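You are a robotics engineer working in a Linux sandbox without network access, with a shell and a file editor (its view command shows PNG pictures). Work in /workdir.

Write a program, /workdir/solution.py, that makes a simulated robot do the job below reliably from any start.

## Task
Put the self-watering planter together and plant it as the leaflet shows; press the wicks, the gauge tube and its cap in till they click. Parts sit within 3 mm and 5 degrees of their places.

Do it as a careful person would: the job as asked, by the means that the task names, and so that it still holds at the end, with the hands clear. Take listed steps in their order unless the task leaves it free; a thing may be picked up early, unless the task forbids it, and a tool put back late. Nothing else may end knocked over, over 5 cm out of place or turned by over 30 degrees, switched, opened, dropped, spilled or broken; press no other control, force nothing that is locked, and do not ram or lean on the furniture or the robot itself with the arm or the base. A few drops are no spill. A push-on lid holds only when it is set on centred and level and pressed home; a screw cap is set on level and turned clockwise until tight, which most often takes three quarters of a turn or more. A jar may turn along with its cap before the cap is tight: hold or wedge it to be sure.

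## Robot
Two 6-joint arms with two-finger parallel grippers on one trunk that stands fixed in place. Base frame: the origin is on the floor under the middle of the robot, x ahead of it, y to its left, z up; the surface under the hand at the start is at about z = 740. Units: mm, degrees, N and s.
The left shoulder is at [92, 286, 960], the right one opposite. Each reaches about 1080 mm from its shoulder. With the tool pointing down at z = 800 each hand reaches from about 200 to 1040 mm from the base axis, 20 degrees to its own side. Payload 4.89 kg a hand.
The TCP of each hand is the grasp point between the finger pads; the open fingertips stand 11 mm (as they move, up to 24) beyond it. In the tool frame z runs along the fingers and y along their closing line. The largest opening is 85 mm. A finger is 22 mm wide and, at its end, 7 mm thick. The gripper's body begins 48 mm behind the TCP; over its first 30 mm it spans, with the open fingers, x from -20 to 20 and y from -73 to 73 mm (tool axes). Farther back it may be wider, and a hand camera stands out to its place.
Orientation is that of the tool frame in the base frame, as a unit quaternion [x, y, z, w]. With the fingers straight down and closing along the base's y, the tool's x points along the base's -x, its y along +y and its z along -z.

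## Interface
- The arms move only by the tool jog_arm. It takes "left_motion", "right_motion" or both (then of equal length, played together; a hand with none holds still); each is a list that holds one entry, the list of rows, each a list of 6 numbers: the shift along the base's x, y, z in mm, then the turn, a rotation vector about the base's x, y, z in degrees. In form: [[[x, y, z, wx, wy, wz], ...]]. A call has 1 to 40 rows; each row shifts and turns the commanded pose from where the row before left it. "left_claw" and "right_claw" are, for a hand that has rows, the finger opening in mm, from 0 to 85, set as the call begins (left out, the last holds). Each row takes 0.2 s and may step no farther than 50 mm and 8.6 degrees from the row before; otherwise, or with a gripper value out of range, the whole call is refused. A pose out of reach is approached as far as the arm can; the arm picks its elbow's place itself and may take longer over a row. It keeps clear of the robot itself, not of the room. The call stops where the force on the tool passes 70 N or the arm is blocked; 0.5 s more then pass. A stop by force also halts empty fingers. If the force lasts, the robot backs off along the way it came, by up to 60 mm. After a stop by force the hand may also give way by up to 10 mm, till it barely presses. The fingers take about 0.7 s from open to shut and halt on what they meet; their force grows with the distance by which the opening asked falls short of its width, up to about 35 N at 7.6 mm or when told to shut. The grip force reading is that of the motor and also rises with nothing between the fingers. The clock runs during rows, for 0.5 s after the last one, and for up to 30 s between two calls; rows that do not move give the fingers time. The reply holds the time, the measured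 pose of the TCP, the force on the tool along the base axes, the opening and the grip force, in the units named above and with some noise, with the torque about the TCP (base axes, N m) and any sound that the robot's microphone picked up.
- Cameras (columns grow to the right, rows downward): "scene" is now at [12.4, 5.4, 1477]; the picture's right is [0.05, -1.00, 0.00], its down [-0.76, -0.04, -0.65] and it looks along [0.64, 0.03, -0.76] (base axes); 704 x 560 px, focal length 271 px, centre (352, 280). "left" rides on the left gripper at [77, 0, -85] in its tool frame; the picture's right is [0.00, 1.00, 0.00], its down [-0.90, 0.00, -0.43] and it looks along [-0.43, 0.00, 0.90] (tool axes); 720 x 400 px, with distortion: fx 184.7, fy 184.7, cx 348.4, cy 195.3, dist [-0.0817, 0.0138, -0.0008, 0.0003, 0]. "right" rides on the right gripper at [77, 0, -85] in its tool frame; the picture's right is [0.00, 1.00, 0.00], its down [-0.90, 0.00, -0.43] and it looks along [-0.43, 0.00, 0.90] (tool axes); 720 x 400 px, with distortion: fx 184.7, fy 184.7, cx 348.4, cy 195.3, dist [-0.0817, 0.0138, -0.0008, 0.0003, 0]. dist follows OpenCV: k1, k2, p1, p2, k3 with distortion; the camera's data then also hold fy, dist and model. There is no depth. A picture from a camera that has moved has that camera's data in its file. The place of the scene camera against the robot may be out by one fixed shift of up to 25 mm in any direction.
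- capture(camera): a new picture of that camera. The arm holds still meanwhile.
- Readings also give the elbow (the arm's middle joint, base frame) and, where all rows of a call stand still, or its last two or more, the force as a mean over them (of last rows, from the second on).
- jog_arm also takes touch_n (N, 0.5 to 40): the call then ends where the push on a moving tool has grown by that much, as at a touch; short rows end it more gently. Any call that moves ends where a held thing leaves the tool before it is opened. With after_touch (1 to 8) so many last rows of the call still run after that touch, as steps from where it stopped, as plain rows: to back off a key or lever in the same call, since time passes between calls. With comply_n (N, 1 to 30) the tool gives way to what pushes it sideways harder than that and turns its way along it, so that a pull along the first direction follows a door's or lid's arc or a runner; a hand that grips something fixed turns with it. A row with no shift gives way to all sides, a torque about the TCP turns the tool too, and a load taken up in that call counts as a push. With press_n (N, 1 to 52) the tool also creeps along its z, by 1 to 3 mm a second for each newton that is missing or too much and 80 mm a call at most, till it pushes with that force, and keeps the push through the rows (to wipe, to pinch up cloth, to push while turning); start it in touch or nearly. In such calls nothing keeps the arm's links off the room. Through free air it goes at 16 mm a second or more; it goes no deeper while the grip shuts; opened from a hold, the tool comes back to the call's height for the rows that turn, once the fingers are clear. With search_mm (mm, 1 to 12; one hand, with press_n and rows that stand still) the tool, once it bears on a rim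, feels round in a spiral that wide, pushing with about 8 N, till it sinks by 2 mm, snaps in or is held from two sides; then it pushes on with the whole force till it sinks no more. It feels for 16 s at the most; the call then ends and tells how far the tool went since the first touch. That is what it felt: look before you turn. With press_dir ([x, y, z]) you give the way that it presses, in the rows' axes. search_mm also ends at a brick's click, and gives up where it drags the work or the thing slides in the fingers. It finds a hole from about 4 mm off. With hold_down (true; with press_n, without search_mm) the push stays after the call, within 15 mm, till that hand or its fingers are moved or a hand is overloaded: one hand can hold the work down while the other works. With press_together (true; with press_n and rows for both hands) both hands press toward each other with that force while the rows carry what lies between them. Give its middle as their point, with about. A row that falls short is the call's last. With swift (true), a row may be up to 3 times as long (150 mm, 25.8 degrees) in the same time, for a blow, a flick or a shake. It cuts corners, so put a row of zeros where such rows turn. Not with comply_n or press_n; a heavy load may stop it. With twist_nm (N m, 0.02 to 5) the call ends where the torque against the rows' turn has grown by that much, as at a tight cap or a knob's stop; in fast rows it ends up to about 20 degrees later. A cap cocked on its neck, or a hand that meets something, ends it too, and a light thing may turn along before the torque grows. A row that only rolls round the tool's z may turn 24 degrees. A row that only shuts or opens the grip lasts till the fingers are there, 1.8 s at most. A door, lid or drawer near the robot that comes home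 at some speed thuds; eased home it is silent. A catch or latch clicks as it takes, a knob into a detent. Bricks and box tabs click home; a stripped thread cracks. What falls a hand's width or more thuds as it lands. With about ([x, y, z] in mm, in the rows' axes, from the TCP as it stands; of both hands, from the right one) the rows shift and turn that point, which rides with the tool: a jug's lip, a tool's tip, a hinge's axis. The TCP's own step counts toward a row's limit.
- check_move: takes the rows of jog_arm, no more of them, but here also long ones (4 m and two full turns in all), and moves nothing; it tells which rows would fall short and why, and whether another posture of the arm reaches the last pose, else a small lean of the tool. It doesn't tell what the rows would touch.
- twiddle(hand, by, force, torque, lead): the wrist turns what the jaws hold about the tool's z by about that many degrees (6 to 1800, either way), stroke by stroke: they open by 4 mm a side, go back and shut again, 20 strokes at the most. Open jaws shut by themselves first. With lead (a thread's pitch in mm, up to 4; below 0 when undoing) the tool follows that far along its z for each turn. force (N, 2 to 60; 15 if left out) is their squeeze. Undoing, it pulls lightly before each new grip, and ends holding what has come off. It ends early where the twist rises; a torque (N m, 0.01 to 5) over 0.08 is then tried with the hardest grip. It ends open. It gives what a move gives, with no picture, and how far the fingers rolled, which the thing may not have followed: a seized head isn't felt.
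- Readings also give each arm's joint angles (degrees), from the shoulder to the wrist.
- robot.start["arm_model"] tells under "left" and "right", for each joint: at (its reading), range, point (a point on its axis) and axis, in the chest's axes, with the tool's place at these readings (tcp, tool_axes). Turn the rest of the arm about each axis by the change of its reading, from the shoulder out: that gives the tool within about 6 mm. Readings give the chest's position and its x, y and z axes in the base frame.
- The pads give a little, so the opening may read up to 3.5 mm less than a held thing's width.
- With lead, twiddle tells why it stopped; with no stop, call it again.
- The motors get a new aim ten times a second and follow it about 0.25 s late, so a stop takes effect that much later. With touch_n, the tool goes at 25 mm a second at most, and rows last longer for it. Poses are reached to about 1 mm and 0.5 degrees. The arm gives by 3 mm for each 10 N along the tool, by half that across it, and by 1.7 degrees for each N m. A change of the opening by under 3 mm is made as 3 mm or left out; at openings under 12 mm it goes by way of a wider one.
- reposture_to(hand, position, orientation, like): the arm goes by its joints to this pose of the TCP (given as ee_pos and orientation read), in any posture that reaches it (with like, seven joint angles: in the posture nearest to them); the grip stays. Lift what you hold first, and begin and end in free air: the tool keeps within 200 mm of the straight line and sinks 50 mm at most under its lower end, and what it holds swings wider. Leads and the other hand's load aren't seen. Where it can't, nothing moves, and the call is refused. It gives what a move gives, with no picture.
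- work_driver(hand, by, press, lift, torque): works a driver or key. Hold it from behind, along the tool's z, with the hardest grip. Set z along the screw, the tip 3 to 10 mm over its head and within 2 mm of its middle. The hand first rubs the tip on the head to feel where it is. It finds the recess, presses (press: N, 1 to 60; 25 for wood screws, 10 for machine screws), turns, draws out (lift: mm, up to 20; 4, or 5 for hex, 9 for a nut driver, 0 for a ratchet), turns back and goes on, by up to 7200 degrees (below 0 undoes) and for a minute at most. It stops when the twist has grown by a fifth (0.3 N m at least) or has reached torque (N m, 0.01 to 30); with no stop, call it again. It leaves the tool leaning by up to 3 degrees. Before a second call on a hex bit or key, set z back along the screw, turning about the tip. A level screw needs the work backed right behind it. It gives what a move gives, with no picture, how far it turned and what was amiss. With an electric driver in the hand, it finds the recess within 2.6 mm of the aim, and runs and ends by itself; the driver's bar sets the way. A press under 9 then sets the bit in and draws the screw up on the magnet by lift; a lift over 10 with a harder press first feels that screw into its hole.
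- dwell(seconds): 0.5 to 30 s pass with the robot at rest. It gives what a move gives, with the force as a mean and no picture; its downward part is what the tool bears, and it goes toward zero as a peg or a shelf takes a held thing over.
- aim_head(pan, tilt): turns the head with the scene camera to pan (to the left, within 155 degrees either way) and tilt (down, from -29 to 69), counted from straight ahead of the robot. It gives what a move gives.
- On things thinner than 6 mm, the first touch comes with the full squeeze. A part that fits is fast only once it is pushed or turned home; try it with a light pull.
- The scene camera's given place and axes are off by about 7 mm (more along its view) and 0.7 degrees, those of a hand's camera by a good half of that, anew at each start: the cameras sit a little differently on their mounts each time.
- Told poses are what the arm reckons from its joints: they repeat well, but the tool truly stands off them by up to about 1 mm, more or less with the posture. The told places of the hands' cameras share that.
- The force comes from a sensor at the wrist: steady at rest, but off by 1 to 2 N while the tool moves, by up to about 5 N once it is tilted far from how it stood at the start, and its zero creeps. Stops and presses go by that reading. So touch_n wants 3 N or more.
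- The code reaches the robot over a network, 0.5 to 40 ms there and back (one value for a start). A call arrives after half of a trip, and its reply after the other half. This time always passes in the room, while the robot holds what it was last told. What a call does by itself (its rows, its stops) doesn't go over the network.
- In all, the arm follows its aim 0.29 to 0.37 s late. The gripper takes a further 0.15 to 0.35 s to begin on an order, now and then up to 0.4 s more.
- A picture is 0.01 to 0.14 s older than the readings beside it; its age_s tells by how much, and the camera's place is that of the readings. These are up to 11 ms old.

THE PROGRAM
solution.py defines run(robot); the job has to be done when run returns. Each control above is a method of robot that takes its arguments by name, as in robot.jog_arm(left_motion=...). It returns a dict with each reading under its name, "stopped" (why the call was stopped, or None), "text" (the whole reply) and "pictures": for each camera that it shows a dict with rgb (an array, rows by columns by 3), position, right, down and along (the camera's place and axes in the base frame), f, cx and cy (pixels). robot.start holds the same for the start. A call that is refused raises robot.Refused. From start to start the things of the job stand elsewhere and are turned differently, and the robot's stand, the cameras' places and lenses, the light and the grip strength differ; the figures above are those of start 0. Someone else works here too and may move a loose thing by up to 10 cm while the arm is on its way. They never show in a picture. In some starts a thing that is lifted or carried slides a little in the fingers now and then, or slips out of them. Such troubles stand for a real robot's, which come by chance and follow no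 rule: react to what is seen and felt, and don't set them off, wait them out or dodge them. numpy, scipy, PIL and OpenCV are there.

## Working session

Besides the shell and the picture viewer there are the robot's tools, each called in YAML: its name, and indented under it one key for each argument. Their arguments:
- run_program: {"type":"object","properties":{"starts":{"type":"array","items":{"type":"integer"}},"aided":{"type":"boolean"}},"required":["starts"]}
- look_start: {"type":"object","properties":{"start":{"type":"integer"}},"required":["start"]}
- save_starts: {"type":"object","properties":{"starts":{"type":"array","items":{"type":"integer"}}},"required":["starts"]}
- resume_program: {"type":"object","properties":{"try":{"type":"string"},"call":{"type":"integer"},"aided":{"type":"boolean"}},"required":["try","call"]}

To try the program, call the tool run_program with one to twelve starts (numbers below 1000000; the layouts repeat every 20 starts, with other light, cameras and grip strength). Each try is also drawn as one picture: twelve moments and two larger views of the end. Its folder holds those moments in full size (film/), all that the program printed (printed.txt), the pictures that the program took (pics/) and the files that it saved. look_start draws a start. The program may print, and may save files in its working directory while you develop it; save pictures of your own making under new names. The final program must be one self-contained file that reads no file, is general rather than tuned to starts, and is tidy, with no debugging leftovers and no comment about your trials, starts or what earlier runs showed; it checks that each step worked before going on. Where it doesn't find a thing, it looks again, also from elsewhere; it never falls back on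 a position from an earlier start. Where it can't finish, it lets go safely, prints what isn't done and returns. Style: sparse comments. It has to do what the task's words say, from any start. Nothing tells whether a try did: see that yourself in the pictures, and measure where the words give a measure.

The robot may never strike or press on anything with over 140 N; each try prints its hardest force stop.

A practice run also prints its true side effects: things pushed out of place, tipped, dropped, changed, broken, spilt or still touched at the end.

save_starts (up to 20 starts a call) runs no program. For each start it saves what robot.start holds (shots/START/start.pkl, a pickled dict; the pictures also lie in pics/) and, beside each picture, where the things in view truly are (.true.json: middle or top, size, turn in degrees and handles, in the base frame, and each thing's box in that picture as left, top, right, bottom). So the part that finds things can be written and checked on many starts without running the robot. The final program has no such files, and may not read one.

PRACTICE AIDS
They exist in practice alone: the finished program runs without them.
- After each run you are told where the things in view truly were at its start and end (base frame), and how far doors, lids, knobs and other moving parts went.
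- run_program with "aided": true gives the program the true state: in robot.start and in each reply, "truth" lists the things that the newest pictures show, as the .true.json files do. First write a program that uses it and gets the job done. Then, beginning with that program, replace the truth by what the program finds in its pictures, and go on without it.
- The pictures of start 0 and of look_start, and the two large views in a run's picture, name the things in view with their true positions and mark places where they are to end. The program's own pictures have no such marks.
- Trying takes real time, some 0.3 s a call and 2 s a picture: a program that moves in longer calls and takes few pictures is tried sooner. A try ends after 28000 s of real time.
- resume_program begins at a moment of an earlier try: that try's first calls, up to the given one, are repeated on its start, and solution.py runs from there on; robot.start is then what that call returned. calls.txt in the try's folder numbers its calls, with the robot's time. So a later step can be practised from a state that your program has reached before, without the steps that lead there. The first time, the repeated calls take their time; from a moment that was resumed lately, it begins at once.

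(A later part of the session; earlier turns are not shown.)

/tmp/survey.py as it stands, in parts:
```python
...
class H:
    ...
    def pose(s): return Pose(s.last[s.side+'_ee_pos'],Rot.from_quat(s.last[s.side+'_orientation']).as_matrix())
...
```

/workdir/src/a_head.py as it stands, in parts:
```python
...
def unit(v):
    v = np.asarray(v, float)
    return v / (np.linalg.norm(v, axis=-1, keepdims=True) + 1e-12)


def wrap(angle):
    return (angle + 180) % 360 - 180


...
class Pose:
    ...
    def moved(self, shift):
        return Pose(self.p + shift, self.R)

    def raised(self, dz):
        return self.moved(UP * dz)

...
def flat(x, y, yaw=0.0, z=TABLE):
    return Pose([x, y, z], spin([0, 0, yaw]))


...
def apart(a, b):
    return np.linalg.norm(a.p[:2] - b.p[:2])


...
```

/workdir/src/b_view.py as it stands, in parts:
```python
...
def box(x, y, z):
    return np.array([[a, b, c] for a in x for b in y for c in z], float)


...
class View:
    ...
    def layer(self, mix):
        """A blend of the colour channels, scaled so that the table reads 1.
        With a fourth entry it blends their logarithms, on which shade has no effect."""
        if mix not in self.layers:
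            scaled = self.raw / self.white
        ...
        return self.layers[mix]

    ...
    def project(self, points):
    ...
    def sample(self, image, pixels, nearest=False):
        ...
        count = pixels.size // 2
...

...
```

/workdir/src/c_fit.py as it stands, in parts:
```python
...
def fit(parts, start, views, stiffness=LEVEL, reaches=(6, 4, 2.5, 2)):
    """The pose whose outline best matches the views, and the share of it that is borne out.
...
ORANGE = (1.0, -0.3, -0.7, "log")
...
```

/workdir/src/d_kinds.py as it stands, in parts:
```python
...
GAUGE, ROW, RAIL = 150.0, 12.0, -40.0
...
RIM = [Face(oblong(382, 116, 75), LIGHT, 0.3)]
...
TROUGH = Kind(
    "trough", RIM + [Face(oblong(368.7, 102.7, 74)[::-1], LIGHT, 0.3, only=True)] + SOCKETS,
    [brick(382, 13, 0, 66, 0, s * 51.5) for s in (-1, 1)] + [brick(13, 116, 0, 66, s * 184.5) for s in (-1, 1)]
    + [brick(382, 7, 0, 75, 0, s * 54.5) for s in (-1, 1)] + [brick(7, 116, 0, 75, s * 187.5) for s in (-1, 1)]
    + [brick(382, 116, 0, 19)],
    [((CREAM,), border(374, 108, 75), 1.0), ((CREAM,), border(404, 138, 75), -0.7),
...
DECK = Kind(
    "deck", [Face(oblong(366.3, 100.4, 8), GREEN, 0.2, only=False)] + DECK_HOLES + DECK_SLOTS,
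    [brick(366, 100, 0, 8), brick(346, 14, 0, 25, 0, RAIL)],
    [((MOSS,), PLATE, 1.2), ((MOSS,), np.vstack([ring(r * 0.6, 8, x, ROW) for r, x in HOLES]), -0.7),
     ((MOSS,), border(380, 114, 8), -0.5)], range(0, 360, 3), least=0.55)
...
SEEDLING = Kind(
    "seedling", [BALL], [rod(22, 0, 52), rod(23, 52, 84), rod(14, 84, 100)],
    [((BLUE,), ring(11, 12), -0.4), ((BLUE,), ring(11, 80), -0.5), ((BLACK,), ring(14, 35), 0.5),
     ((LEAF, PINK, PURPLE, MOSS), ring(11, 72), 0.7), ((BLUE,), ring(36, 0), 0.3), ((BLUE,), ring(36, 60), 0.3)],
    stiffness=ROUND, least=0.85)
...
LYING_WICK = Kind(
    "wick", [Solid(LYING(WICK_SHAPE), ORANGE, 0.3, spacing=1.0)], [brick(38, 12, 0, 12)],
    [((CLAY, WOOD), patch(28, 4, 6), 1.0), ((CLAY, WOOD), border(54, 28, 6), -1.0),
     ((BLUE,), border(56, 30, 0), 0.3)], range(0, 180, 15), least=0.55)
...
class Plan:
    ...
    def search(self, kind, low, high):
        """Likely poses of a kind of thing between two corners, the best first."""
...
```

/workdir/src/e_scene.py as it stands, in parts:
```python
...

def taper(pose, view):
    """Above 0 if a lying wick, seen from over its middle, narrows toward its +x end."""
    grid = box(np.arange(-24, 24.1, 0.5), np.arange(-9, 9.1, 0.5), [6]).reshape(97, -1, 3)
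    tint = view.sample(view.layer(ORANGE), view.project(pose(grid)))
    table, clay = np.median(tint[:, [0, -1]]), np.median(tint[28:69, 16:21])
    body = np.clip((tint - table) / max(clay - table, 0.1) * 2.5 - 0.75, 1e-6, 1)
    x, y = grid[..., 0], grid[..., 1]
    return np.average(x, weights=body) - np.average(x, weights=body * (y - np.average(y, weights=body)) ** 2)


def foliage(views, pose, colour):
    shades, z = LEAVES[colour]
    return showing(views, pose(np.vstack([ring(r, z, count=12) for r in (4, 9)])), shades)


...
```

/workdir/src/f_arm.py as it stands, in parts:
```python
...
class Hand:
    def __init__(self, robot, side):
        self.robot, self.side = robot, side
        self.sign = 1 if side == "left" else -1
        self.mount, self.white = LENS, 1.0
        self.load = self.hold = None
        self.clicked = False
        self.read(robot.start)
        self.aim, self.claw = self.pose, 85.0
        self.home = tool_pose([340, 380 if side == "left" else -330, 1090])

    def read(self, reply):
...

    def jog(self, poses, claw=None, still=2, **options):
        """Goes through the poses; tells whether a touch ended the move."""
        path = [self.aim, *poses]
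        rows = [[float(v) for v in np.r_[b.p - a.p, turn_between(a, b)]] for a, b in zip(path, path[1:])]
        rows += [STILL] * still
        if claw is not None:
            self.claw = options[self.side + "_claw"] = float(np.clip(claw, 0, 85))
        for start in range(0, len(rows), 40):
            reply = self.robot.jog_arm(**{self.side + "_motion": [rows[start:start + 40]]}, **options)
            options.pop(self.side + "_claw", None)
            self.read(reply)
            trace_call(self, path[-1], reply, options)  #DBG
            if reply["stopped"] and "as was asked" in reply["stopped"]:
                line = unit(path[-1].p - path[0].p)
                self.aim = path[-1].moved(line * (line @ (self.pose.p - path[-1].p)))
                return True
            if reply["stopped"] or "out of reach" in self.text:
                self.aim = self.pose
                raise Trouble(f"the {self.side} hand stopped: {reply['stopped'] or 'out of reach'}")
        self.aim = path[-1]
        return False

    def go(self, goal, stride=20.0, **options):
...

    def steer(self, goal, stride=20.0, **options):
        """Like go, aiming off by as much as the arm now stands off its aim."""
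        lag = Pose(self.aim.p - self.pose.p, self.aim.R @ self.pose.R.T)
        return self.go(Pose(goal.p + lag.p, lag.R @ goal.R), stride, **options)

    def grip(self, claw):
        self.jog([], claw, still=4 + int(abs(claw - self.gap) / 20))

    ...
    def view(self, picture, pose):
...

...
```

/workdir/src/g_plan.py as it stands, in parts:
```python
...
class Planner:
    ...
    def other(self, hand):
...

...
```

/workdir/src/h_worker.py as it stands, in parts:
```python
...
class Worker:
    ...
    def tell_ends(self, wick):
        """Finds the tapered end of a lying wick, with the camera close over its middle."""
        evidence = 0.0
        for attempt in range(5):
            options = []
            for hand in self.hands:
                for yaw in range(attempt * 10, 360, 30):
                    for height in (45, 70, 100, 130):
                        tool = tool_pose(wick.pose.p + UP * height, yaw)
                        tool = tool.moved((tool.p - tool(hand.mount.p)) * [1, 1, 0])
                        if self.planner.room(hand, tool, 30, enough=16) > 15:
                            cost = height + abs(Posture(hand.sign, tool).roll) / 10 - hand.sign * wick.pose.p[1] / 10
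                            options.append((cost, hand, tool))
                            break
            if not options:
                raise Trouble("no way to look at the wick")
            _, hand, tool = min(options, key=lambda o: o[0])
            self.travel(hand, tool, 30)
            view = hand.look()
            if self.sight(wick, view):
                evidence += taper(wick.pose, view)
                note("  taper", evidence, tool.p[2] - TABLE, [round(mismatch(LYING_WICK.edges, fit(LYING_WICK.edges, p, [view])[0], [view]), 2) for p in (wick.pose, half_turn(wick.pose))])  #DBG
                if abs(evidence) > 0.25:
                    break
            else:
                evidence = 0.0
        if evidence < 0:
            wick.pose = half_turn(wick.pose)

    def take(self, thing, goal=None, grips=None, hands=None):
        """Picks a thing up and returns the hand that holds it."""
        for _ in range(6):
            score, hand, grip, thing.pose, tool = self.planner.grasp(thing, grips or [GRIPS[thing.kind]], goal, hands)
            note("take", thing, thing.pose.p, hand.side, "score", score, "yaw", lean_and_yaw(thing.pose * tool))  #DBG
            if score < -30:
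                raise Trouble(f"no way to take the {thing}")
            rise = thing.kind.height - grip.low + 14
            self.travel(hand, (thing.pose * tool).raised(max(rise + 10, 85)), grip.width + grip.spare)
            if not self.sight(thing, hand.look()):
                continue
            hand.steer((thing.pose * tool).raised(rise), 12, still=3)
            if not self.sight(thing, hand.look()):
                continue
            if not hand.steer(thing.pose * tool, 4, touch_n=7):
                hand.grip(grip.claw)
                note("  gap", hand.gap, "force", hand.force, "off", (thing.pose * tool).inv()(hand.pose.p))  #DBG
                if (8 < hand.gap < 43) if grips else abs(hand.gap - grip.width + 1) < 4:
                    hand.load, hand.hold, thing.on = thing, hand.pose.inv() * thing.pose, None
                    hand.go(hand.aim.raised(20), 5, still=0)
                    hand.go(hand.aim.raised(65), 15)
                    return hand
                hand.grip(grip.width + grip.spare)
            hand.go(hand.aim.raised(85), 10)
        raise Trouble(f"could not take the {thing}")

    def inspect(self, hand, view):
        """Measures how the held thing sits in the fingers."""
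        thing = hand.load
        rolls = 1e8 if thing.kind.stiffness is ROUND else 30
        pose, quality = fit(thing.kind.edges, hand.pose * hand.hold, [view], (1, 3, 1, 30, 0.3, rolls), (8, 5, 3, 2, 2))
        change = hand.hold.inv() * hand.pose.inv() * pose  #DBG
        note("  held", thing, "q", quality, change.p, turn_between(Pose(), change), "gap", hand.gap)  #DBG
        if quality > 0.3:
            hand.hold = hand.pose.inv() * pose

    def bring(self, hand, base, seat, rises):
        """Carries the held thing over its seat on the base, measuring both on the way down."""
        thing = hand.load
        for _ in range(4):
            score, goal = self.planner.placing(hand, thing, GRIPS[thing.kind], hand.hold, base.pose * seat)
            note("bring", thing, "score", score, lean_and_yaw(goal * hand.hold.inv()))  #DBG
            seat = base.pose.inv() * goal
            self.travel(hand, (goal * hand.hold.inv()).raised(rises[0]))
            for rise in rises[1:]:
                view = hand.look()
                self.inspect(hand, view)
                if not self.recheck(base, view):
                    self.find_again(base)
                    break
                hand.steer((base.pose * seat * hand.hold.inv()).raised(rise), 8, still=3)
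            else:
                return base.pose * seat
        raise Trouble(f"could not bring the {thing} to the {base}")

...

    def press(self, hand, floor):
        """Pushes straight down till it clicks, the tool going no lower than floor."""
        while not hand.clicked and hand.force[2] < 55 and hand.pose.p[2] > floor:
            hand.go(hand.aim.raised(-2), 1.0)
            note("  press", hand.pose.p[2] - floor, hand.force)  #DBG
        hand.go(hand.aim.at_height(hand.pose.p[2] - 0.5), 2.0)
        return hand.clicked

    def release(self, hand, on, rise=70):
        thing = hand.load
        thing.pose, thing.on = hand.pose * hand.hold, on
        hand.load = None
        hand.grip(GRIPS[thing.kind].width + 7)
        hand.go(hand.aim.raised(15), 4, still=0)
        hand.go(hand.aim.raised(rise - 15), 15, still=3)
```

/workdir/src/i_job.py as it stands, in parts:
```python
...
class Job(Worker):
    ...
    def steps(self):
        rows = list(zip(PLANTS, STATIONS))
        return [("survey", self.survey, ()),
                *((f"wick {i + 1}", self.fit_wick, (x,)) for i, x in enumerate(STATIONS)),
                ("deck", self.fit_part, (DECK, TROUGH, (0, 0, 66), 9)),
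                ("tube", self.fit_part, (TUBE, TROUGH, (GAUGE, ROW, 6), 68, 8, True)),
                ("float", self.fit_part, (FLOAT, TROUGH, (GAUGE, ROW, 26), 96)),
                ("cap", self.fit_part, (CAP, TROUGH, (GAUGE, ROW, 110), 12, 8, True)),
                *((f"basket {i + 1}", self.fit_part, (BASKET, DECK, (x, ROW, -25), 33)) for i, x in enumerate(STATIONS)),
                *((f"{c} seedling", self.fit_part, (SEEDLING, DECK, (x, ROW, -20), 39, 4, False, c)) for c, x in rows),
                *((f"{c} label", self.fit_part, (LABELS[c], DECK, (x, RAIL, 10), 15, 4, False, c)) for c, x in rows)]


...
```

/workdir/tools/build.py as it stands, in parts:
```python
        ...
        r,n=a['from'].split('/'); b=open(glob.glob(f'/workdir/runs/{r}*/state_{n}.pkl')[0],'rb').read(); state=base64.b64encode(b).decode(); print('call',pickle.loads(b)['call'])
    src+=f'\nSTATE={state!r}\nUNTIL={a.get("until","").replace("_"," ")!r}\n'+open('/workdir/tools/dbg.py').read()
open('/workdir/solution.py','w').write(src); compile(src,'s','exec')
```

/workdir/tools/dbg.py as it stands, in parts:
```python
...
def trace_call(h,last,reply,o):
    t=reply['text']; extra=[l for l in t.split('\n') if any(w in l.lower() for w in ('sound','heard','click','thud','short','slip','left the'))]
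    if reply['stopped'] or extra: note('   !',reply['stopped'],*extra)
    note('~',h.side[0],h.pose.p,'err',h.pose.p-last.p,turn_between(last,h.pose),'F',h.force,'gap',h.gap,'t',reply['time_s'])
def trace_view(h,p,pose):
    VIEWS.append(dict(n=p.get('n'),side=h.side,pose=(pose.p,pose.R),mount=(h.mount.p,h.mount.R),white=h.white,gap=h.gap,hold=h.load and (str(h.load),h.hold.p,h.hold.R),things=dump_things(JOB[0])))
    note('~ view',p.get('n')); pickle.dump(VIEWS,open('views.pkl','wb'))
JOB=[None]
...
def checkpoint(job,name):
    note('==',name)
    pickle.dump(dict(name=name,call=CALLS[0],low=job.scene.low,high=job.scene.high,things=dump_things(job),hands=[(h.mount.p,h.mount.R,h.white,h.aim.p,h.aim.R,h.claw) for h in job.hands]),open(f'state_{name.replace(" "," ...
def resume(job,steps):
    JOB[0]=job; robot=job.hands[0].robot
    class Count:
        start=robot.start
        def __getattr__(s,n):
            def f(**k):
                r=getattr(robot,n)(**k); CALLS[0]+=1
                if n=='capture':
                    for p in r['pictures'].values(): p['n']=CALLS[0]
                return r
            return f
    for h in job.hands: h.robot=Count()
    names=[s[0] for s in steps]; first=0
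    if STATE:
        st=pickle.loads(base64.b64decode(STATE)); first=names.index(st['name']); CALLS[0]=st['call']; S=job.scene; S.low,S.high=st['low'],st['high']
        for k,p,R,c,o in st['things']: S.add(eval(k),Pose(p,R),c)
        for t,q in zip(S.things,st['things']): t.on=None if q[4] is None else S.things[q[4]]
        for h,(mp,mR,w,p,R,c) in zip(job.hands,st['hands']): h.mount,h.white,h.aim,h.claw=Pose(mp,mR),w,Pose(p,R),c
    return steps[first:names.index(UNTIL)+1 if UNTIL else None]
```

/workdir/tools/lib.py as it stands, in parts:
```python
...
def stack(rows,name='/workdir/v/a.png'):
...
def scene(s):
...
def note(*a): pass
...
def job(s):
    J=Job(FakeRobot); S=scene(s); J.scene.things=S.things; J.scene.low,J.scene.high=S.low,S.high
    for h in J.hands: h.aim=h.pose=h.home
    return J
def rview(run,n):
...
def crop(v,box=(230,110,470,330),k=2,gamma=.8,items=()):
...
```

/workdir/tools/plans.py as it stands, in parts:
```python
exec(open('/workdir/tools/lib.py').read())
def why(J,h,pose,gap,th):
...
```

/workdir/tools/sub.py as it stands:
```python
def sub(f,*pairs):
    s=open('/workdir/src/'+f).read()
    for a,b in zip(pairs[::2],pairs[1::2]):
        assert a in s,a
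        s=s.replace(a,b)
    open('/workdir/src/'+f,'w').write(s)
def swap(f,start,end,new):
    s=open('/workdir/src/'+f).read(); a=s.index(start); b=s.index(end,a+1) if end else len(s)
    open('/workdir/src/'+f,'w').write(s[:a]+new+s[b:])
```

View /workdir/v/a.png

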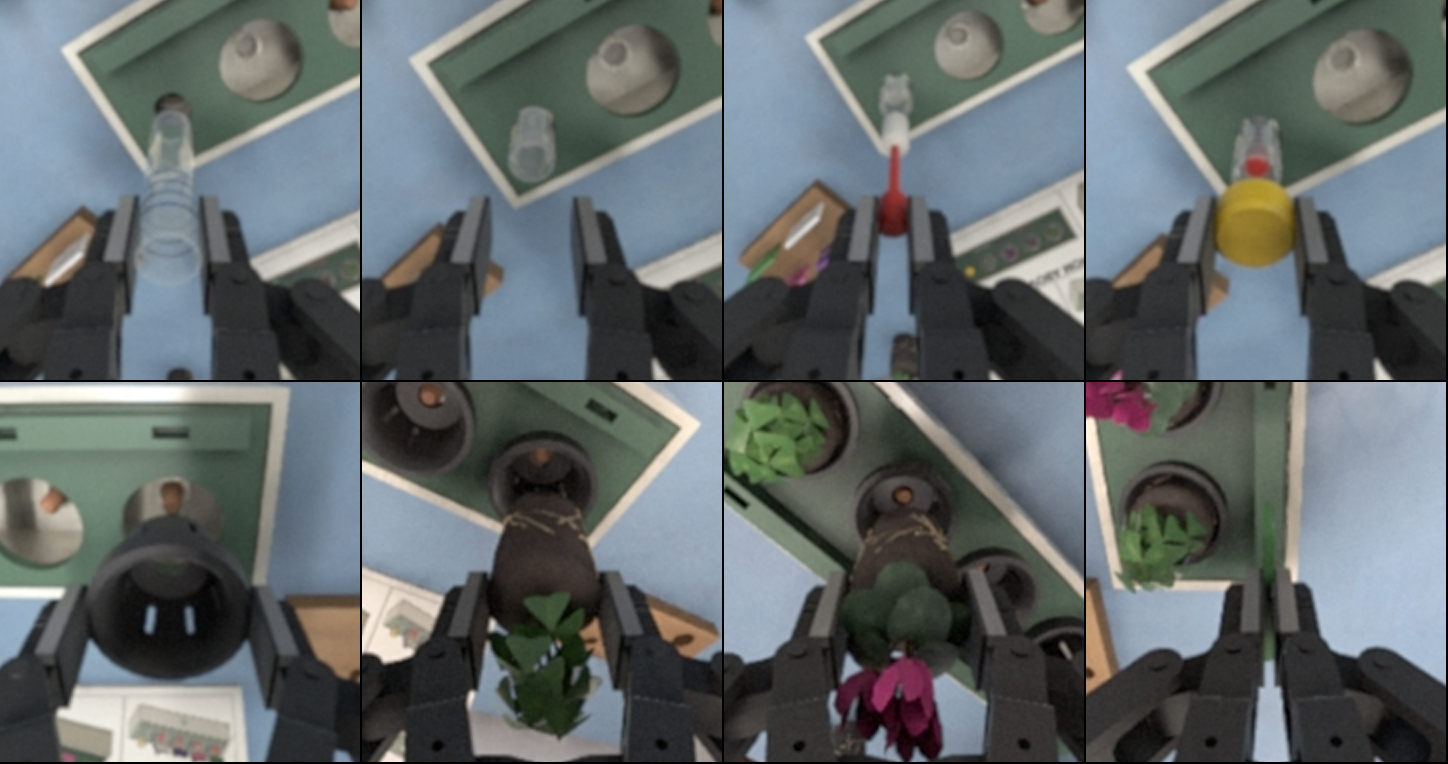

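```bash
cd /workdir; export OMP_NUM_THREADS=1 OPENBLAS_NUM_THREADS=1
cat > /tmp/e.py <<'EOF'
exec(open('/workdir/tools/sub.py').read())
import glob,re
sub('f_arm.py','self.aim, self.claw = self.pose, 85.0','self.claw = 85.0','''                line = unit(path[-1].p - path[0].p)
                self.aim = path[-1].moved(line * (line @ (self.pose.p - path[-1].p)))
''','','                self.aim = self.pose\n','','        self.aim = path[-1]\n','')
swap('f_arm.py','    def steer','    def grip','''    def lift(self, by, stride, **options):
        return self.go(self.pose.raised(by), stride, **options)

''')
swap('h_worker.py','    def press(self','    def release','''    def press(self, hand, floor):
        """Pushes straight down till it clicks, the tool going no lower than floor."""
        aim = hand.pose.p[2]
        while not hand.clicked and hand.force[2] < 55 and hand.pose.p[2] > floor:
            hand.lift(-2, 1.0)
            aim -= 2
        note("  press", hand.clicked, hand.pose.p[2] - floor, hand.force)  #DBG
        hand.lift(hand.pose.p[2] - aim, 2.0)
        return hand.clicked

''')
for f in glob.glob('/workdir/src/[fghi]*.py'):
    s=open(f).read().replace('.steer(','.go(')
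    s=re.sub(r'hand\.go\(hand\.aim\.raised\(([^()]*)\), ',r'hand.lift(\1, ',s).replace('.aim','.pose')
    open(f,'w').write(s)
sub('i_job.py','(GAUGE, ROW, 6), 68, 8, True','(GAUGE, ROW, 8), 66, 6, True','(GAUGE, ROW, 26), 96','(GAUGE, ROW, 28), 94','(GAUGE, ROW, 110), 12, 8','(GAUGE, ROW, 111.3), 11, 6',
'(x, ROW, -25), 33','(x, ROW, -23), 31','(x, ROW, -20), 39, 4','(x, ROW, -18.3), 39, 4','(x, RAIL, 10), 15, 4','(x, RAIL, 15.3), 10, 4')
sub('h_worker.py','        if quality > 0.3:\n            hand.hold','        if quality > 0.6 and thing.kind is not SEEDLING:\n            hand.hold','for _ in range(6):','for _ in range(4):')
EOF
python /tmp/e.py
python - <<'EOF'
s=open('/workdir/tools/dbg.py').read()
s=s.replace('h.aim.p,h.aim.R','h.pose.p,h.pose.R').replace('h.mount,h.white,h.aim,h.claw','h.mount,h.white,h.pose,h.claw')
s=s.replace("for p in r['pictures'].values(): p['n']=CALLS[0]","for p in r['pictures'].values(): p['n']=CALLS[0]; p['truth']=r.get('truth')")
s=s.replace("    note('~ view'","    VIEWS[-1]['truth']=p.get('truth'); compare(h,p.get('truth'),pose)\n    note('~ view'")
s=s.replace("'click',","'click','snap',")
s+='''
FLAGGED={}
def compare(h,T,pose):
    if not T: return
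    if isinstance(T,dict): T=T['things']
    for t in JOB[0].scene.things:
        key=t.kind.name.split()[-1]
        C=[q for q in T if q['name'].endswith(key) and q['name'].startswith(t.colour)]
        if not C: continue
        P=pose*h.hold if t is h.load else t.pose
        mid=P([0,0,6 if t.kind is LYING_WICK else C[0]['size'][2]/2])
        q=min(C,key=lambda q:np.linalg.norm(q['centre']-mid)); e=q['centre']-mid
        if t.colour and t.kind is SEEDLING: e=e-flat(0,0,q['yaw'],0)({'green':(0,0,0),'pink':(1,-1,0),'purple':(0,1.4,0),'white':(.7,-.7,0)}[t.colour])
        d=np.linalg.norm(e)
        if key in('wick','basket') and d>30 and not(key=='basket' and len(C)==4): continue
        if t is h.load: note('   T held' if d>2 or abs(q['tilt']-P.tilt)>2 and t.kind is not LYING_WICK else '~ T held',t,e,'tilt',q['tilt'],'yaw',wrap(q['yaw']-P.yaw))
        elif not any(t is k.load for k in JOB[0].hands) and (d>3.5 or q['tilt'] not in (0,1,2,90)) and np.linalg.norm(e-FLAGGED.get(id(t),99))>2.5:
            FLAGGED[id(t)]=e; note('   T off',t,mid,e,'tilt',q['tilt'])
'''
open('/workdir/tools/dbg.py','w').write(s)
s=open('/workdir/tools/lib.py').read().replace('h.aim=h.pose=h.home','h.pose=h.home')
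open('/workdir/tools/lib.py','w').write(s)
EOF
cat > tools/odd.py <<'EOF'
"""odd.py RUNPREFIX.. : only the unusual lines of the logs"""
import sys,glob,re
for pre in sys.argv[1:]:
  for d in sorted(glob.glob(f'/workdir/runs/{pre}*')):
    out=[]; step=''; shown=''; lowers=0; takes=0; forces=[]
    for l in open(d+'/log.txt'):
        n,_,l=l.strip().partition(' '); l=re.sub(r' +',' ',l).strip(); w=l.split(); odd=False
        if l.startswith('~'): continue
        if l.startswith('=='): step=l[3:]; lowers=takes=0; continue
        if l.startswith('!'): odd='as was asked' not in l and l!='! None heard: snap' or 'heard' in l and 'snap' not in l
        elif l.startswith('see'): q=float(w[w.index('q')+1]); b=[float(x) for x in re.search(r'\[(.*?)\]',l)[1].split()]; odd=q<.25 or max(map(abs,b))>2.5
        elif l.startswith('held'): q=float(w[w.index('q')+1]); b=[float(x) for x in re.search(r'\[(.*?)\]',l)[1].split()]; odd=q>.5 and max(map(abs,b))>1.6
        elif l.startswith('lower'): lowers+=1; odd=lowers in(2,3,5,9)
        elif l.startswith('take'): takes+=1; odd=takes>1 or float(w[w.index('score')+1])<1
        elif l.startswith('bring'): odd=float(w[w.index('score')+1])<1
        elif l.startswith('press'): odd=w[1]!='True'; forces.append(w[-1][:-1].split('.')[0])
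        elif l.startswith('taper'): odd=abs(float(w[1]))<.15
        elif l.startswith('meet'): odd=float(w[1])<.5
        elif w[0] in('gap','over'): odd=False
        else: odd=True
        if odd:
            l=re.sub(r'-0\.0\b','0',l); l=re.sub(r'\.0\b','',l).replace('np.float64','').replace('; the commanded pose is now the measured one','').replace('(the readings are from after the stop)','')
            out.append((f'[{step}] ' if step!=shown else '')+n+' '+l[:150]); shown=step
    print('#',d.split('/')[-1],'calls',n,'snap',' '.join(forces),open(d+'/printed.txt').read()[:160].strip())
    for l in out[:int(__import__('os').environ.get('N',25))]: print('  ',l)
EOF
python tools/build.py; grep -n "aim" src/*.py | cut -c1-120
```

```text
src/g_plan.py:18:        aim = flat(0, 0, yaw, 0) * tool_pose([0, 0, 0], 0, [0, -tilt, 0])
src/g_plan.py:21:        shift = aim.R[:, 0] * np.sign(tilt) * min(abs(tilt) / 6, 6)
src/g_plan.py:22:        return aim.moved(crossing - aim.z * (tip_reach(self.width) - self.bite) + shift * [1, 1, 0])
src/h_worker.py:205:        aim = hand.pose.p[2]
src/h_worker.py:208:            aim -= 2
src/h_worker.py:210:        hand.lift(hand.pose.p[2] - aim, 2.0)
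```

run_program:
  starts: [0,1,2,3]
  aided: true

```text
start 0: the program ran to its end; ended at 1045 s after 508 calls; force stops 0; side effects: none; picture: runs/014_start0/film.png
truly, at the start (base frame, mm): stoneware trough middle [645.0, 70.0, 777.0], turned -90.0 degrees; planter deck middle [779.0, 97.0, 752.0], turned -89.0 degrees; gauge float middle [775.0, 395.0, 799.0], turned 180.0 degrees; mesh basket middle [533.0, 134.0, 762.0], turned 77.0 degrees; green shamrock seedling middle [595.0, -191.0, 790.0], turned -29.0 degrees; green plant label middle [781.0, -298.0, 769.0], turned -61.0 degrees; mesh basket middle [588.0, 318.0, 762.0], turned 172.0 degrees; pink cyclamen seedling middle [577.0, -267.0, 792.0], turned -165.0 degrees; pink plant label middle [820.0, -277.0, 769.0], turned -61.0 degrees; mesh basket middle [690.0, 363.0, 762.0], turned 29.0 degrees; purple shamrock seedling middle [471.0, -200.0, 790.0], turned 85.0 degrees; purple plant label middle [781.0, -207.0, 769.0], turned -61.0 degrees; mesh basket middle [955.0, 343.0, 762.0], turned 85.0 degrees; white cyclamen seedling middle [416.0, 25.0, 792.0], turned 166.0 degrees; white plant label middle [742.0, -229.0, 769.0], turned -61.0 degrees; clay wick middle [655.0, 436.0, 746.0], turned 44.0 degrees
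truly, at the end (base frame, mm): stoneware trough middle [645.0, 70.0, 777.0], turned -90.0 degrees; planter deck middle [645.0, 69.0, 818.0], turned -90.0 degrees; mesh basket middle [657.0, 208.0, 805.0], turned 78.0 degrees; green shamrock seedling middle [656.0, 208.0, 837.0], turned -28.0 degrees; green plant label middle [605.0, 207.0, 839.0], turned -90.0 degrees; mesh basket middle [657.0, -15.0, 805.0], turned 156.0 degrees; pink cyclamen seedling middle [656.0, 133.0, 839.0], turned -119.0 degrees; pink plant label middle [606.0, 133.0, 839.0], turned -90.0 degrees; mesh basket middle [658.0, 59.0, 805.0], turned 74.0 degrees; purple shamrock seedling middle [657.0, 57.0, 837.0], turned 116.0 degrees; purple plant label middle [606.0, 59.0, 839.0], turned -90.0 degrees; mesh basket middle [658.0, 134.0, 805.0], turned 160.0 degrees; white cyclamen seedling middle [655.0, -13.0, 839.0], turned 150.0 degrees; white plant label middle [606.0, -14.0, 839.0], turned -90.0 degrees; gauge tube middle [657.0, -80.0, 806.0], turned 135.0 degrees; gauge cap middle [657.0, -80.0, 860.0], turned 150.0 degrees

start 1: the program ran to its end; ended at 1154 s after 556 calls; force stops 0; side effects: sw label0 is still touched; picture: runs/014_start1/film.png
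truly, at the start (base frame, mm): stoneware trough middle [579.0, 26.0, 777.0], turned 138.0 degrees; planter deck middle [834.0, 11.0, 752.0], turned -89.0 degrees; gauge float middle [824.0, 350.0, 799.0], turned 180.0 degrees; mesh basket middle [552.0, 279.0, 762.0], turned -99.0 degrees; green shamrock seedling middle [681.0, -241.0, 790.0], turned 86.0 degrees; green plant label middle [826.0, -370.0, 769.0], turned -99.0 degrees; mesh basket middle [456.0, 348.0, 762.0], turned 67.0 degrees; pink cyclamen seedling middle [1016.0, -333.0, 792.0], turned -82.0 degrees; pink plant label middle [869.0, -377.0, 769.0], turned -99.0 degrees; mesh basket middle [725.0, 246.0, 762.0], turned 170.0 degrees; purple shamrock seedling middle [636.0, -346.0, 790.0], turned 161.0 degrees; purple plant label middle [882.0, -298.0, 769.0], turned -99.0 degrees; mesh basket middle [720.0, 386.0, 762.0], turned -152.0 degrees; white cyclamen seedling middle [486.0, -359.0, 792.0], turned -142.0 degrees; white plant label middle [838.0, -291.0, 769.0], turned -99.0 degrees; clay wick middle [875.0, 424.0, 764.0], turned 180.0 degrees
truly, at the end (base frame, mm): stoneware trough middle [579.0, 26.0, 777.0], turned 138.0 degrees; planter deck middle [580.0, 27.0, 818.0], turned 138.0 degrees; mesh basket middle [509.0, 75.0, 805.0], turned 172.0 degrees; green shamrock seedling middle [674.0, -73.0, 837.0], turned 126.0 degrees; green plant label middle [716.0, -29.0, 883.0], turned 139.0 degrees; mesh basket middle [619.0, -24.0, 805.0], turned -40.0 degrees; pink cyclamen seedling middle [618.0, -26.0, 839.0], turned -52.0 degrees; pink plant label middle [869.0, -377.0, 769.0], turned -99.0 degrees; mesh basket middle [564.0, 26.0, 805.0], turned 78.0 degrees; purple shamrock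 seedling middle [565.0, 26.0, 837.0], turned 163.0 degrees; purple plant label middle [882.0, -298.0, 769.0], turned -99.0 degrees; mesh basket middle [674.0, -74.0, 805.0], turned -107.0 degrees; white cyclamen seedling middle [508.0, 76.0, 839.0], turned -121.0 degrees; white plant label middle [838.0, -291.0, 769.0], turned -99.0 degrees; gauge tube middle [459.0, 117.0, 806.0], turned 150.0 degrees; gauge cap middle [459.0, 117.0, 860.0], turned -165.0 degrees
Stopped: no free way for the left hand. Not done: green label, pink label, purple label, white label

start 2: the program ran to its end; ended at 253 s after 128 calls; force stops 0; side effects: sw wick3 is still touched; picture: runs/014_start2/film.png
truly, at the start (base frame, mm): stoneware trough middle [607.0, 91.0, 777.0], turned 94.0 degrees; planter deck middle [751.0, 78.0, 752.0], turned -89.0 degrees; gauge float middle [775.0, 395.0, 799.0], turned 180.0 degrees; mesh basket middle [534.0, 453.0, 762.0], turned 122.0 degrees; green shamrock seedling middle [526.0, -162.0, 790.0], turned 152.0 degrees; green plant label middle [727.0, -241.0, 769.0], turned -111.0 degrees; mesh basket middle [513.0, 356.0, 762.0], turned 34.0 degrees; pink cyclamen seedling middle [565.0, -292.0, 792.0], turned 80.0 degrees; pink plant label middle [768.0, -257.0, 769.0], turned -111.0 degrees; mesh basket middle [657.0, 357.0, 762.0], turned -174.0 degrees; purple shamrock seedling middle [622.0, -218.0, 790.0], turned 46.0 degrees; purple plant label middle [797.0, -182.0, 769.0], turned -111.0 degrees; mesh basket middle [645.0, 449.0, 762.0], turned 164.0 degrees; white cyclamen seedling middle [959.0, -249.0, 792.0], turned 180.0 degrees; white plant label middle [756.0, -167.0, 769.0], turned -111.0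 degrees; clay wick middle [825.0, 470.0, 764.0], turned 180.0 degrees
truly, at the end (base frame, mm): stoneware trough middle [607.0, 91.0, 777.0], turned 94.0 degrees; planter deck middle [751.0, 78.0, 752.0], turned -89.0 degrees; gauge float middle [775.0, 395.0, 799.0], turned 180.0 degrees; mesh basket middle [534.0, 453.0, 762.0], turned 122.0 degrees; green shamrock seedling middle [526.0, -162.0, 790.0], turned 152.0 degrees; green plant label middle [727.0, -241.0, 769.0], turned -111.0 degrees; mesh basket middle [513.0, 356.0, 762.0], turned 34.0 degrees; pink cyclamen seedling middle [565.0, -292.0, 792.0], turned 80.0 degrees; pink plant label middle [768.0, -257.0, 769.0], turned -111.0 degrees; mesh basket middle [657.0, 357.0, 762.0], turned -174.0 degrees; purple shamrock seedling middle [622.0, -218.0, 790.0], turned 46.0 degrees; purple plant label middle [797.0, -182.0, 769.0], turned -111.0 degrees; mesh basket middle [645.0, 449.0, 762.0], turned 164.0 degrees; white cyclamen seedling middle [959.0, -249.0, 792.0], turned 180.0 degrees; white plant label middle [756.0, -167.0, 769.0], turned -111.0 degrees; clay wick middle [605.0, -48.0, 767.0], turned -165.0 degrees
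Stopped: the wick did not click. Not done: wick 2, wick 3, wick 4, deck, tube, float, cap, basket 1, basket 2, basket 3, basket 4, green seedling, pink seedling, purple seedling, white seedling, green label, pink label, purple label, white label

start 3: the program ran to its end; ended at 672 s after 341 calls; force stops 0; side effects: sw cap is still touched; picture: runs/014_start3/film.png
truly, at the start (base frame, mm): stoneware trough middle [470.0, -12.0, 777.0], turned -133.0 degrees; planter deck middle [737.0, 20.0, 752.0], turned -90.0 degrees; gauge float middle [730.0, 357.0, 799.0], turned -176.0 degrees; mesh basket middle [508.0, 369.0, 762.0], turned 35.0 degrees; green shamrock seedling middle [508.0, -336.0, 790.0], turned 78.0 degrees; green plant label middle [675.0, -363.0, 769.0], turned -97.0 degrees; mesh basket middle [856.0, 373.0, 762.0], turned -2.0 degrees; pink cyclamen seedling middle [486.0, -246.0, 792.0], turned -126.0 degrees; pink plant label middle [719.0, -369.0, 769.0], turned -97.0 degrees; mesh basket middle [627.0, 239.0, 762.0], turned 17.0 degrees; purple shamrock seedling middle [593.0, -304.0, 790.0], turned 163.0 degrees; purple plant label middle [729.0, -289.0, 769.0], turned -97.0 degrees; mesh basket middle [519.0, 242.0, 762.0], turned 60.0 degrees; white cyclamen seedling middle [859.0, -269.0, 792.0], turned 25.0 degrees; white plant label middle [685.0, -284.0, 769.0], turned -97.0 degrees; clay wick middle [775.0, 435.0, 764.0], turned -176.0 degrees
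truly, at the end (base frame, mm): stoneware trough middle [470.0, -12.0, 777.0], turned -133.0 degrees; planter deck middle [470.0, -11.0, 818.0], turned -133.0 degrees; gauge float middle [376.0, -129.0, 802.0], turned 145.0 degrees; mesh basket middle [508.0, 369.0, 762.0], turned 35.0 degrees; green shamrock seedling middle [508.0, -336.0, 790.0], turned 78.0 degrees; green plant label middle [675.0, -363.0, 769.0], turned -97.0 degrees; mesh basket middle [856.0, 373.0, 762.0], turned -2.0 degrees; pink cyclamen seedling middle [486.0, -246.0, 792.0], turned -126.0 degrees; pink plant label middle [719.0, -369.0, 769.0], turned -97.0 degrees; mesh basket middle [627.0, 239.0, 762.0], turned 17.0 degrees; purple shamrock seedling middle [593.0, -304.0, 790.0], turned 163.0 degrees; purple plant label middle [729.0, -289.0, 769.0], turned -97.0 degrees; mesh basket middle [519.0, 242.0, 762.0], turned 60.0 degrees; white cyclamen seedling middle [859.0, -269.0, 792.0], turned 25.0 degrees; white plant label middle [685.0, -284.0, 769.0], turned -97.0 degrees; clay wick middle [573.0, 81.0, 767.0], turned -71.0 degrees
Stopped: the cap did not click. Not done: cap, basket 1, basket 2, basket 3, basket 4, green seedling, pink seedling, purple seedling, white seedling, green label, pink label, purple label, white label
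```

```bash
cd /workdir; python tools/odd.py 014
```

```text
# 014_start0 calls 508 snap 15 15 15 16 17 17 
   [float] 249 T off float [657.2 -79.6 820.8] [-0.2 0.6 -18.8] tilt 0
   [green label] 451 T off green label [603.9 207.9 842.3] [1.1 -0.9 -3.3] tilt 0
   [white label] 501 T off pink label [604.5 132.1 842.2] [1.5 0.9 -3.2] tilt 0
# 014_start1 calls 556 snap 14 17 16 16 22 26 Stopped: no free way for the left hand. Not done: green label, pink label, purple label, white label
   [wick 2] 79 found again wick [522.8 484.2 740] [551.2 440.2 740.5]
   81 take wick [522.9 484.3 740] left score 13.16 yaw [0 0 0] -52.80
   [wick 3] 124 see wick q 0.00 by [4.5 -3.8 0] -0.04
   130 found again wick [934.8 435.1 740] [952.7 367.6 740]
   130 take wick [934.8 435.1 740] left score 12.16 yaw [0 0 0] -155.97
   150 found again wick [551.1 440.3 740] [551.6 440.7 740.3]
   154 take wick [550.9 440.2 740] left score 13.97 yaw [0 0 0] 15.34
   [wick 4] 212 found again wick [551.2 439.7 740] [550.9 440.8 740.6]
   216 take wick [551 439.5 740] left score 13.97 yaw [0 0 0] 15.12
   [deck] 272 lower True [1.1 -0.7 5.2] [0 0 -1.1]
   275 lower True [0.3 0.9 9.2] [0.4 -0.6 -0.2]
   [float] 329 T off float [459.8 116.4 820.3] [-0.8 -0.4 -18.3] tilt 0
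   [cap] 347 lower True [1.3 0 0.9] [1.4 -0.1 4.9]
   [basket 1] 368 see deck q 0.24 by [0.6 1 0] -1.62
   370 see deck q 0.30 by [-0.5 -2.6 0] 2.83
   [green seedling] 445 see deck q 0.44 by [5 3.2 0] -0.09
   447 T off deck [583.6 29.3 818.4] [-3.6 -4.3 -0.4] tilt 0
   447 T off basket [679 -71.2 805.5] [-3 -2.8 -0.5] tilt 0
   447 T off basket [623 -21.8 805.3] [-4 -4.2 -0.3] tilt 0
   447 T off basket [567.8 26.9 805.5] [-3.8 -3.9 -0.5] tilt 0
   447 T off basket [513 76.1 805.4] [-5 -4.1 -0.4] tilt 0
   453 lower True [0.6 -0.7 4.8] [0.6 0.1 -0.2]
   456 lower True [0.7 -0.5 9.2] [0.7 -0.9 -0.2]
   463 lower True [-1.6 -1 1.2] [0.2 -1.2 1]
   467 T off green seedling [679.1 -70.1 838.3] [-5.1 -3.9 -1.3] tilt 0
# 014_start2 calls 128 snap 14 29 Stopped: the wick did not click. Not done: wick 2, wick 3, wick 4, deck, tube, float, cap, basket 1, basket 2, basket 3, basket 4, green seedling, pink seedling
   [wick 2] 78 found again wick [424.5 202.9 740] [428.3 199.9 740.4]
   80 taper -0.05 45.00 [(0.32), (0.41)]
   84 taper -0.00 45.00 [(0.39), (0.5)]
   86 taper -0.03 45.00 [(0.28), (0.36)]
   88 taper -0.12 45.00 [(0.39), (0.49)]
   88 take wick [424.3 202.3 740] left score 13.04 yaw [0 0 0] 71.98
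   127 press False -1.17 [-2.7 -1.4 29.6]
# 014_start3 calls 341 snap 15 15 17 12 29 22 Stopped: the cap did not click. Not done: cap, basket 1, basket 2, basket 3, basket 4, green seedling, pink seedling, purple seedling, white seedling, green lab
   [wick 3] 121 found again wick [392.7 200.3 740] [392.6 199.7 740]
   123 taper 0.05 45.00 [(0.26), (0.31)]
   125 take wick [393.2 200.7 740] left score 13.99 yaw [0 0 0] -14.52
   [wick 4] 183 found again wick [397.3 173 740] [407.4 170.3 739.9]
   185 taper 0.06 45.00 [(0.29), (0.37)]
   187 take wick [397.4 173.2 740] left score 13.05 yaw [0 0 0] -105.67
   191 see wick q 0.00 by [2.7 -1.8 0] 0.22
   197 found again wick [400.7 234.1 740] [397.9 173 740]
   197 take wick [400.7 234.1 740] left score 13.06 yaw [0 0 0] -95.68
   [deck] 252 lower True [1.1 0.3 5.9] [0.8 -1.3 -1.6]
   255 lower True [0.7 0.2 6.1] [0.2 -1 -1.2]
   261 lower True [-0.9 0.2 0.7] [-0.4 -0.4 -1.7]
   [float] 315 T off float [377.1 -129.9 820] [-1.1 0.9 -18] tilt 0
   [cap] 333 lower True [1.4 0.3 1.5] [0.3 -0.6 1.5]
   340 press False -0.00 [-1 0.7 22.8]
```

```bash
cd /workdir; export OMP_NUM_THREADS=1 OPENBLAS_NUM_THREADS=1
cat > /tmp/a.py <<'EOF'
exec(open('/workdir/tools/lib.py').read())
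import re
D=[];ims=[]
for run in ['012_start13']+[f'014_start{i}' for i in range(4)]:
    for l in open(f'/workdir/runs/{run}/log.txt'):
        if ' taper ' in l:
            n=int(l.split()[0]); v=rview(run,n)
            t=min([t for t in v.things if t.kind is LYING_WICK],key=lambda t:apart(t.pose,v.lens))
            P=fit(LYING_WICK.edges,t.pose,[v])[0]; D.append((run,n,v,P))
            g=np.stack(np.meshgrid(np.arange(-25,25.1,.25),np.arange(-9,9.1,.25),[6.],indexing='ij'),-1)[:,:,0]
            px=v.project(P(g)); im=v.sample(v.raw,px); w=v.sample(v.layer(ORANGE),px)
            ims.append(np.vstack([255*(im/255)**.7,np.dstack([(w+.1)*230]*3)]))
            print(run[-2:],n,round(taper(P,v),2),end=' | ')
stack([ims[:16],ims[16:]] if len(ims)>16 else [ims])
EOF
python /tmp/a.py
```

```text
13 67 0.55 | 13 107 0.22 | 13 109 0.25 | 13 169 0.19 | 13 171 0.36 | t0 63 0.24 | t0 65 0.26 | t0 105 0.28 | t0 145 0.31 | t1 81 0.28 | t1 152 0.21 | t1 154 0.3 | t1 214 0.21 | t1 216 0.28 | t2 80 -0.05 | t2 82 -0.15 | t2 84 0.2 | t2 86 -0.03 | t2 88 -0.09 | t3 61 0.22 | t3 63 0.3 | t3 123 0.05 | t3 125 0.31 | t3 185 0.06 | t3 187 0.21 | 
```

View /workdir/v/a.png

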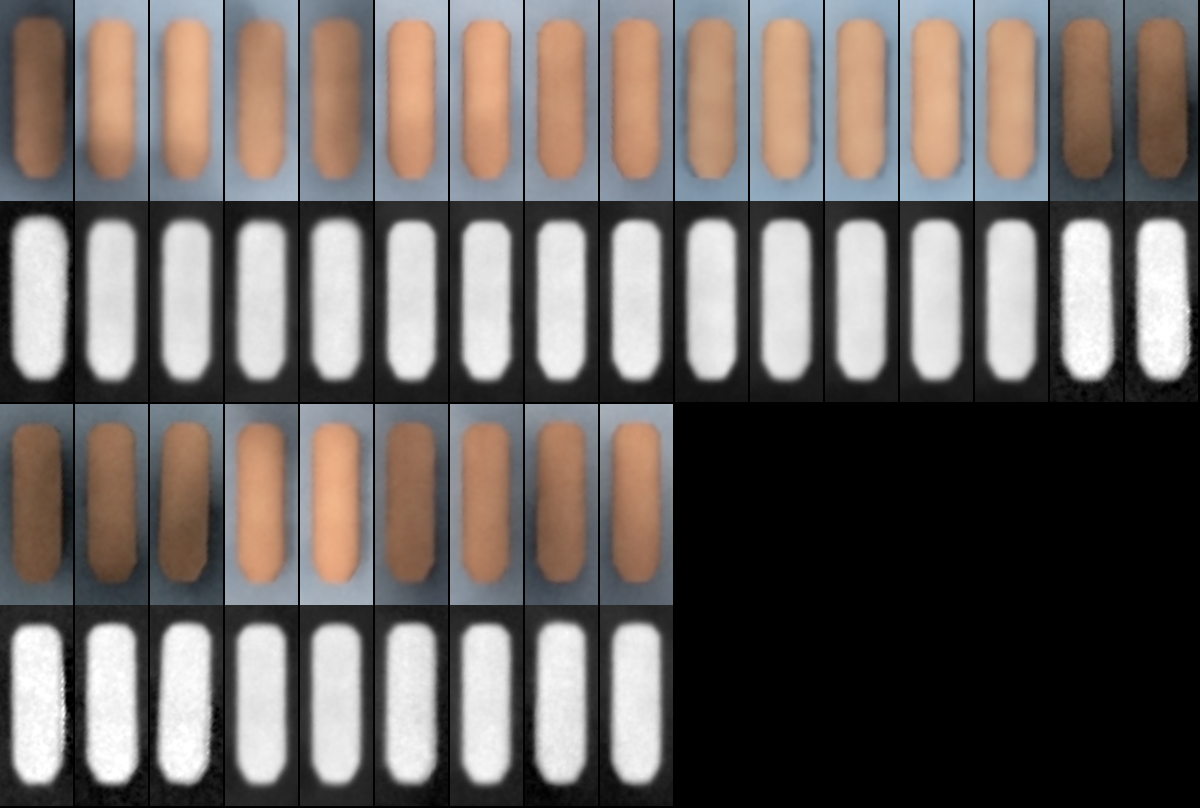

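```bash
cd /workdir; export OMP_NUM_THREADS=1 OPENBLAS_NUM_THREADS=1; cat > /tmp/e.py <<'EOF'
exec(open('/workdir/tools/sub.py').read())
swap('e_scene.py','def taper(','def foliage(','''def taper(pose, view):
    """How much more a lying wick, seen from over its middle, narrows at its +x end than at the other."""
    xs, ys = np.arange(-24, 24.1, 0.25), np.arange(-9, 9.1, 0.25)
    tint = view.sample(view.layer(ORANGE), view.project(pose(box(xs, ys, [6])))).reshape(len(xs), -1)
    table, clay = np.median(tint[:, [0, -1]]), np.median(tint[abs(xs) < 10][:, abs(ys) < 2])
    widths = np.clip((tint - table) / max(clay - table, 0.1) * 5 - 2, 0, 1).sum(1) / 4
    body = widths[np.argmax(widths > 3):len(xs) - np.argmax(widths[::-1] > 3)]
    if not 140 < len(body) < 180:
        return 0.0
    first, last = (end[28:44].mean() - end[4:20].mean() for end in (body, body[::-1]))
    return last - first


''')
EOF
python /tmp/e.py; python /tmp/a.py; echo; tools/lg 014_start1 | tail -16 | cut -c1-120; tools/lg 014_start1 | grep "see deck" | awk '{printf "%s:%s ",$1,$5}'
```

```text
13 67 0.41 | 13 107 1.16 | 13 109 1.26 | 13 169 1.27 | 13 171 1.17 | t0 63 1.41 | t0 65 1.38 | t0 105 1.28 | t0 145 1.35 | t1 81 1.15 | t1 152 1.01 | t1 154 1.02 | t1 214 0.92 | t1 216 0.92 | t2 80 1.42 | t2 82 1.2 | t2 84 1.46 | t2 86 1.37 | t2 88 1.39 | t3 61 1.66 | t3 63 1.44 | t3 123 0.96 | t3 125 1.0 | t3 185 1.52 | t3 187 1.33 | 
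542 take green label [825.2 -369.8 747] right score 11.39 yaw [0 0 0] 80.78
544 see label rack q 0.77 by [0.4 -0.6 0] 0.11
546 see label rack q 0.67 by [-0.1 0.3 0] 0.13
548 gap 4.00 force [0.8 0.4 0.2] off [0.7 -0.4 -0.1]
550 bring green label score 11.08 [0.5 0.4 0] -41.39
552 held green label q 0.70 [0.1 0.3 0] [0 0.1 0] gap 4.00
552 see deck q 0.28 by [2.8 -0.4 0] 0.45
554 T off green seedling [679.8 -69.1 838.3] [-5.8 -3.9 -1.3] tilt 0
554 T off purple seedling [569.5 28.1 837.7] [-4.1 -0.7 -0.7] tilt 0
554 T off pink seedling [626.1 -19.7 839.2] [-7.9 -4.9 -0.2] tilt 0
554 T off white seedling [513.6 76.5 839.9] [-4.6 -0.3 -0.9] tilt 0
554 T off basket [681.2 -68.6 805.5] [-7.2 -5.4 -0.5] tilt 0
554 held green label q 0.76 [0 0.3 0] [0 0 0] gap 4.00
554 see deck q 0.21 by [0.1 -0.6 0] -0.04
556 == end
Stopped: no free way for the left hand. Not done: green label, pink label, purple label, white label
256:0.63 258:0.67 368:0.24 370:0.30 387:0.63 389:0.57 406:0.62 408:0.56 425:0.64 427:0.55 445:0.44 447:0.35 477:0.24 479:0.50 497:0.41 499:0.34 517:0.39 519:0.35 552:0.28 554:0.21 
```

```bash
cd /workdir; export OMP_NUM_THREADS=1 OPENBLAS_NUM_THREADS=1; sed -i 's/if abs(evidence) > 0.25:/if abs(evidence) > 0.7:/; s/note("  taper", evidence, .*#DBG/note("  taper", evidence, tool.p[2] - TABLE)  #DBG/' src/h_worker.py; sed -i 's/odd=abs(float(w\[1\]))<.15/odd=abs(float(w[1]))<.7/' tools/odd.py; cat > /tmp/a.py <<'EOF'
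exec(open('/workdir/tools/lib.py').read())
def c(run,n):
    v=rview(run,n); d=[t for t in v.things if t.kind is DECK][0]; tr=[t for t in v.things if t.kind is TROUGH][0]
    return crop(v,(170,20,530,300),2,items=[(DECK.edges,tr.pose*Pose([0,0,66])),(RIM,tr.pose)])
stack([[c('014_start1',368),c('014_start1',445)],[c('014_start1',554),c('014_start0',463)]])
EOF
grep "see deck" runs/014_start0/log.txt | tail -8 | cut -c1-50| tr '\n' ';'; n=$(grep "see deck" runs/014_start0/log.txt | tail -3 | head -1 | cut -d' ' -f1); sed -i "s/463/$n/" /tmp/a.py; python /tmp/a.py
```

```text
442   see deck q 0.74 by [0.6 0.8 0.0] 0.73;444   see deck q 0.43 by [-0.2 0.2 0.0] 0.18;461   see deck q 0.59 by [0.2 -1.2 -0.0] -0.40;463   see deck q 0.41 by [0.1 0.4 0.0] -0.28;480   see deck q 0.57 by [0.3 -1.0 -0.0] 0.10;482   see deck q 0.43 by [-0.3 1.3 0.0] -0.04;499   see deck q 0.61 by [-0.5 -1.2 -0.0] 0.26;501   see deck q 0.40 by [0.2 0.0 -0.0] -0.08;
```

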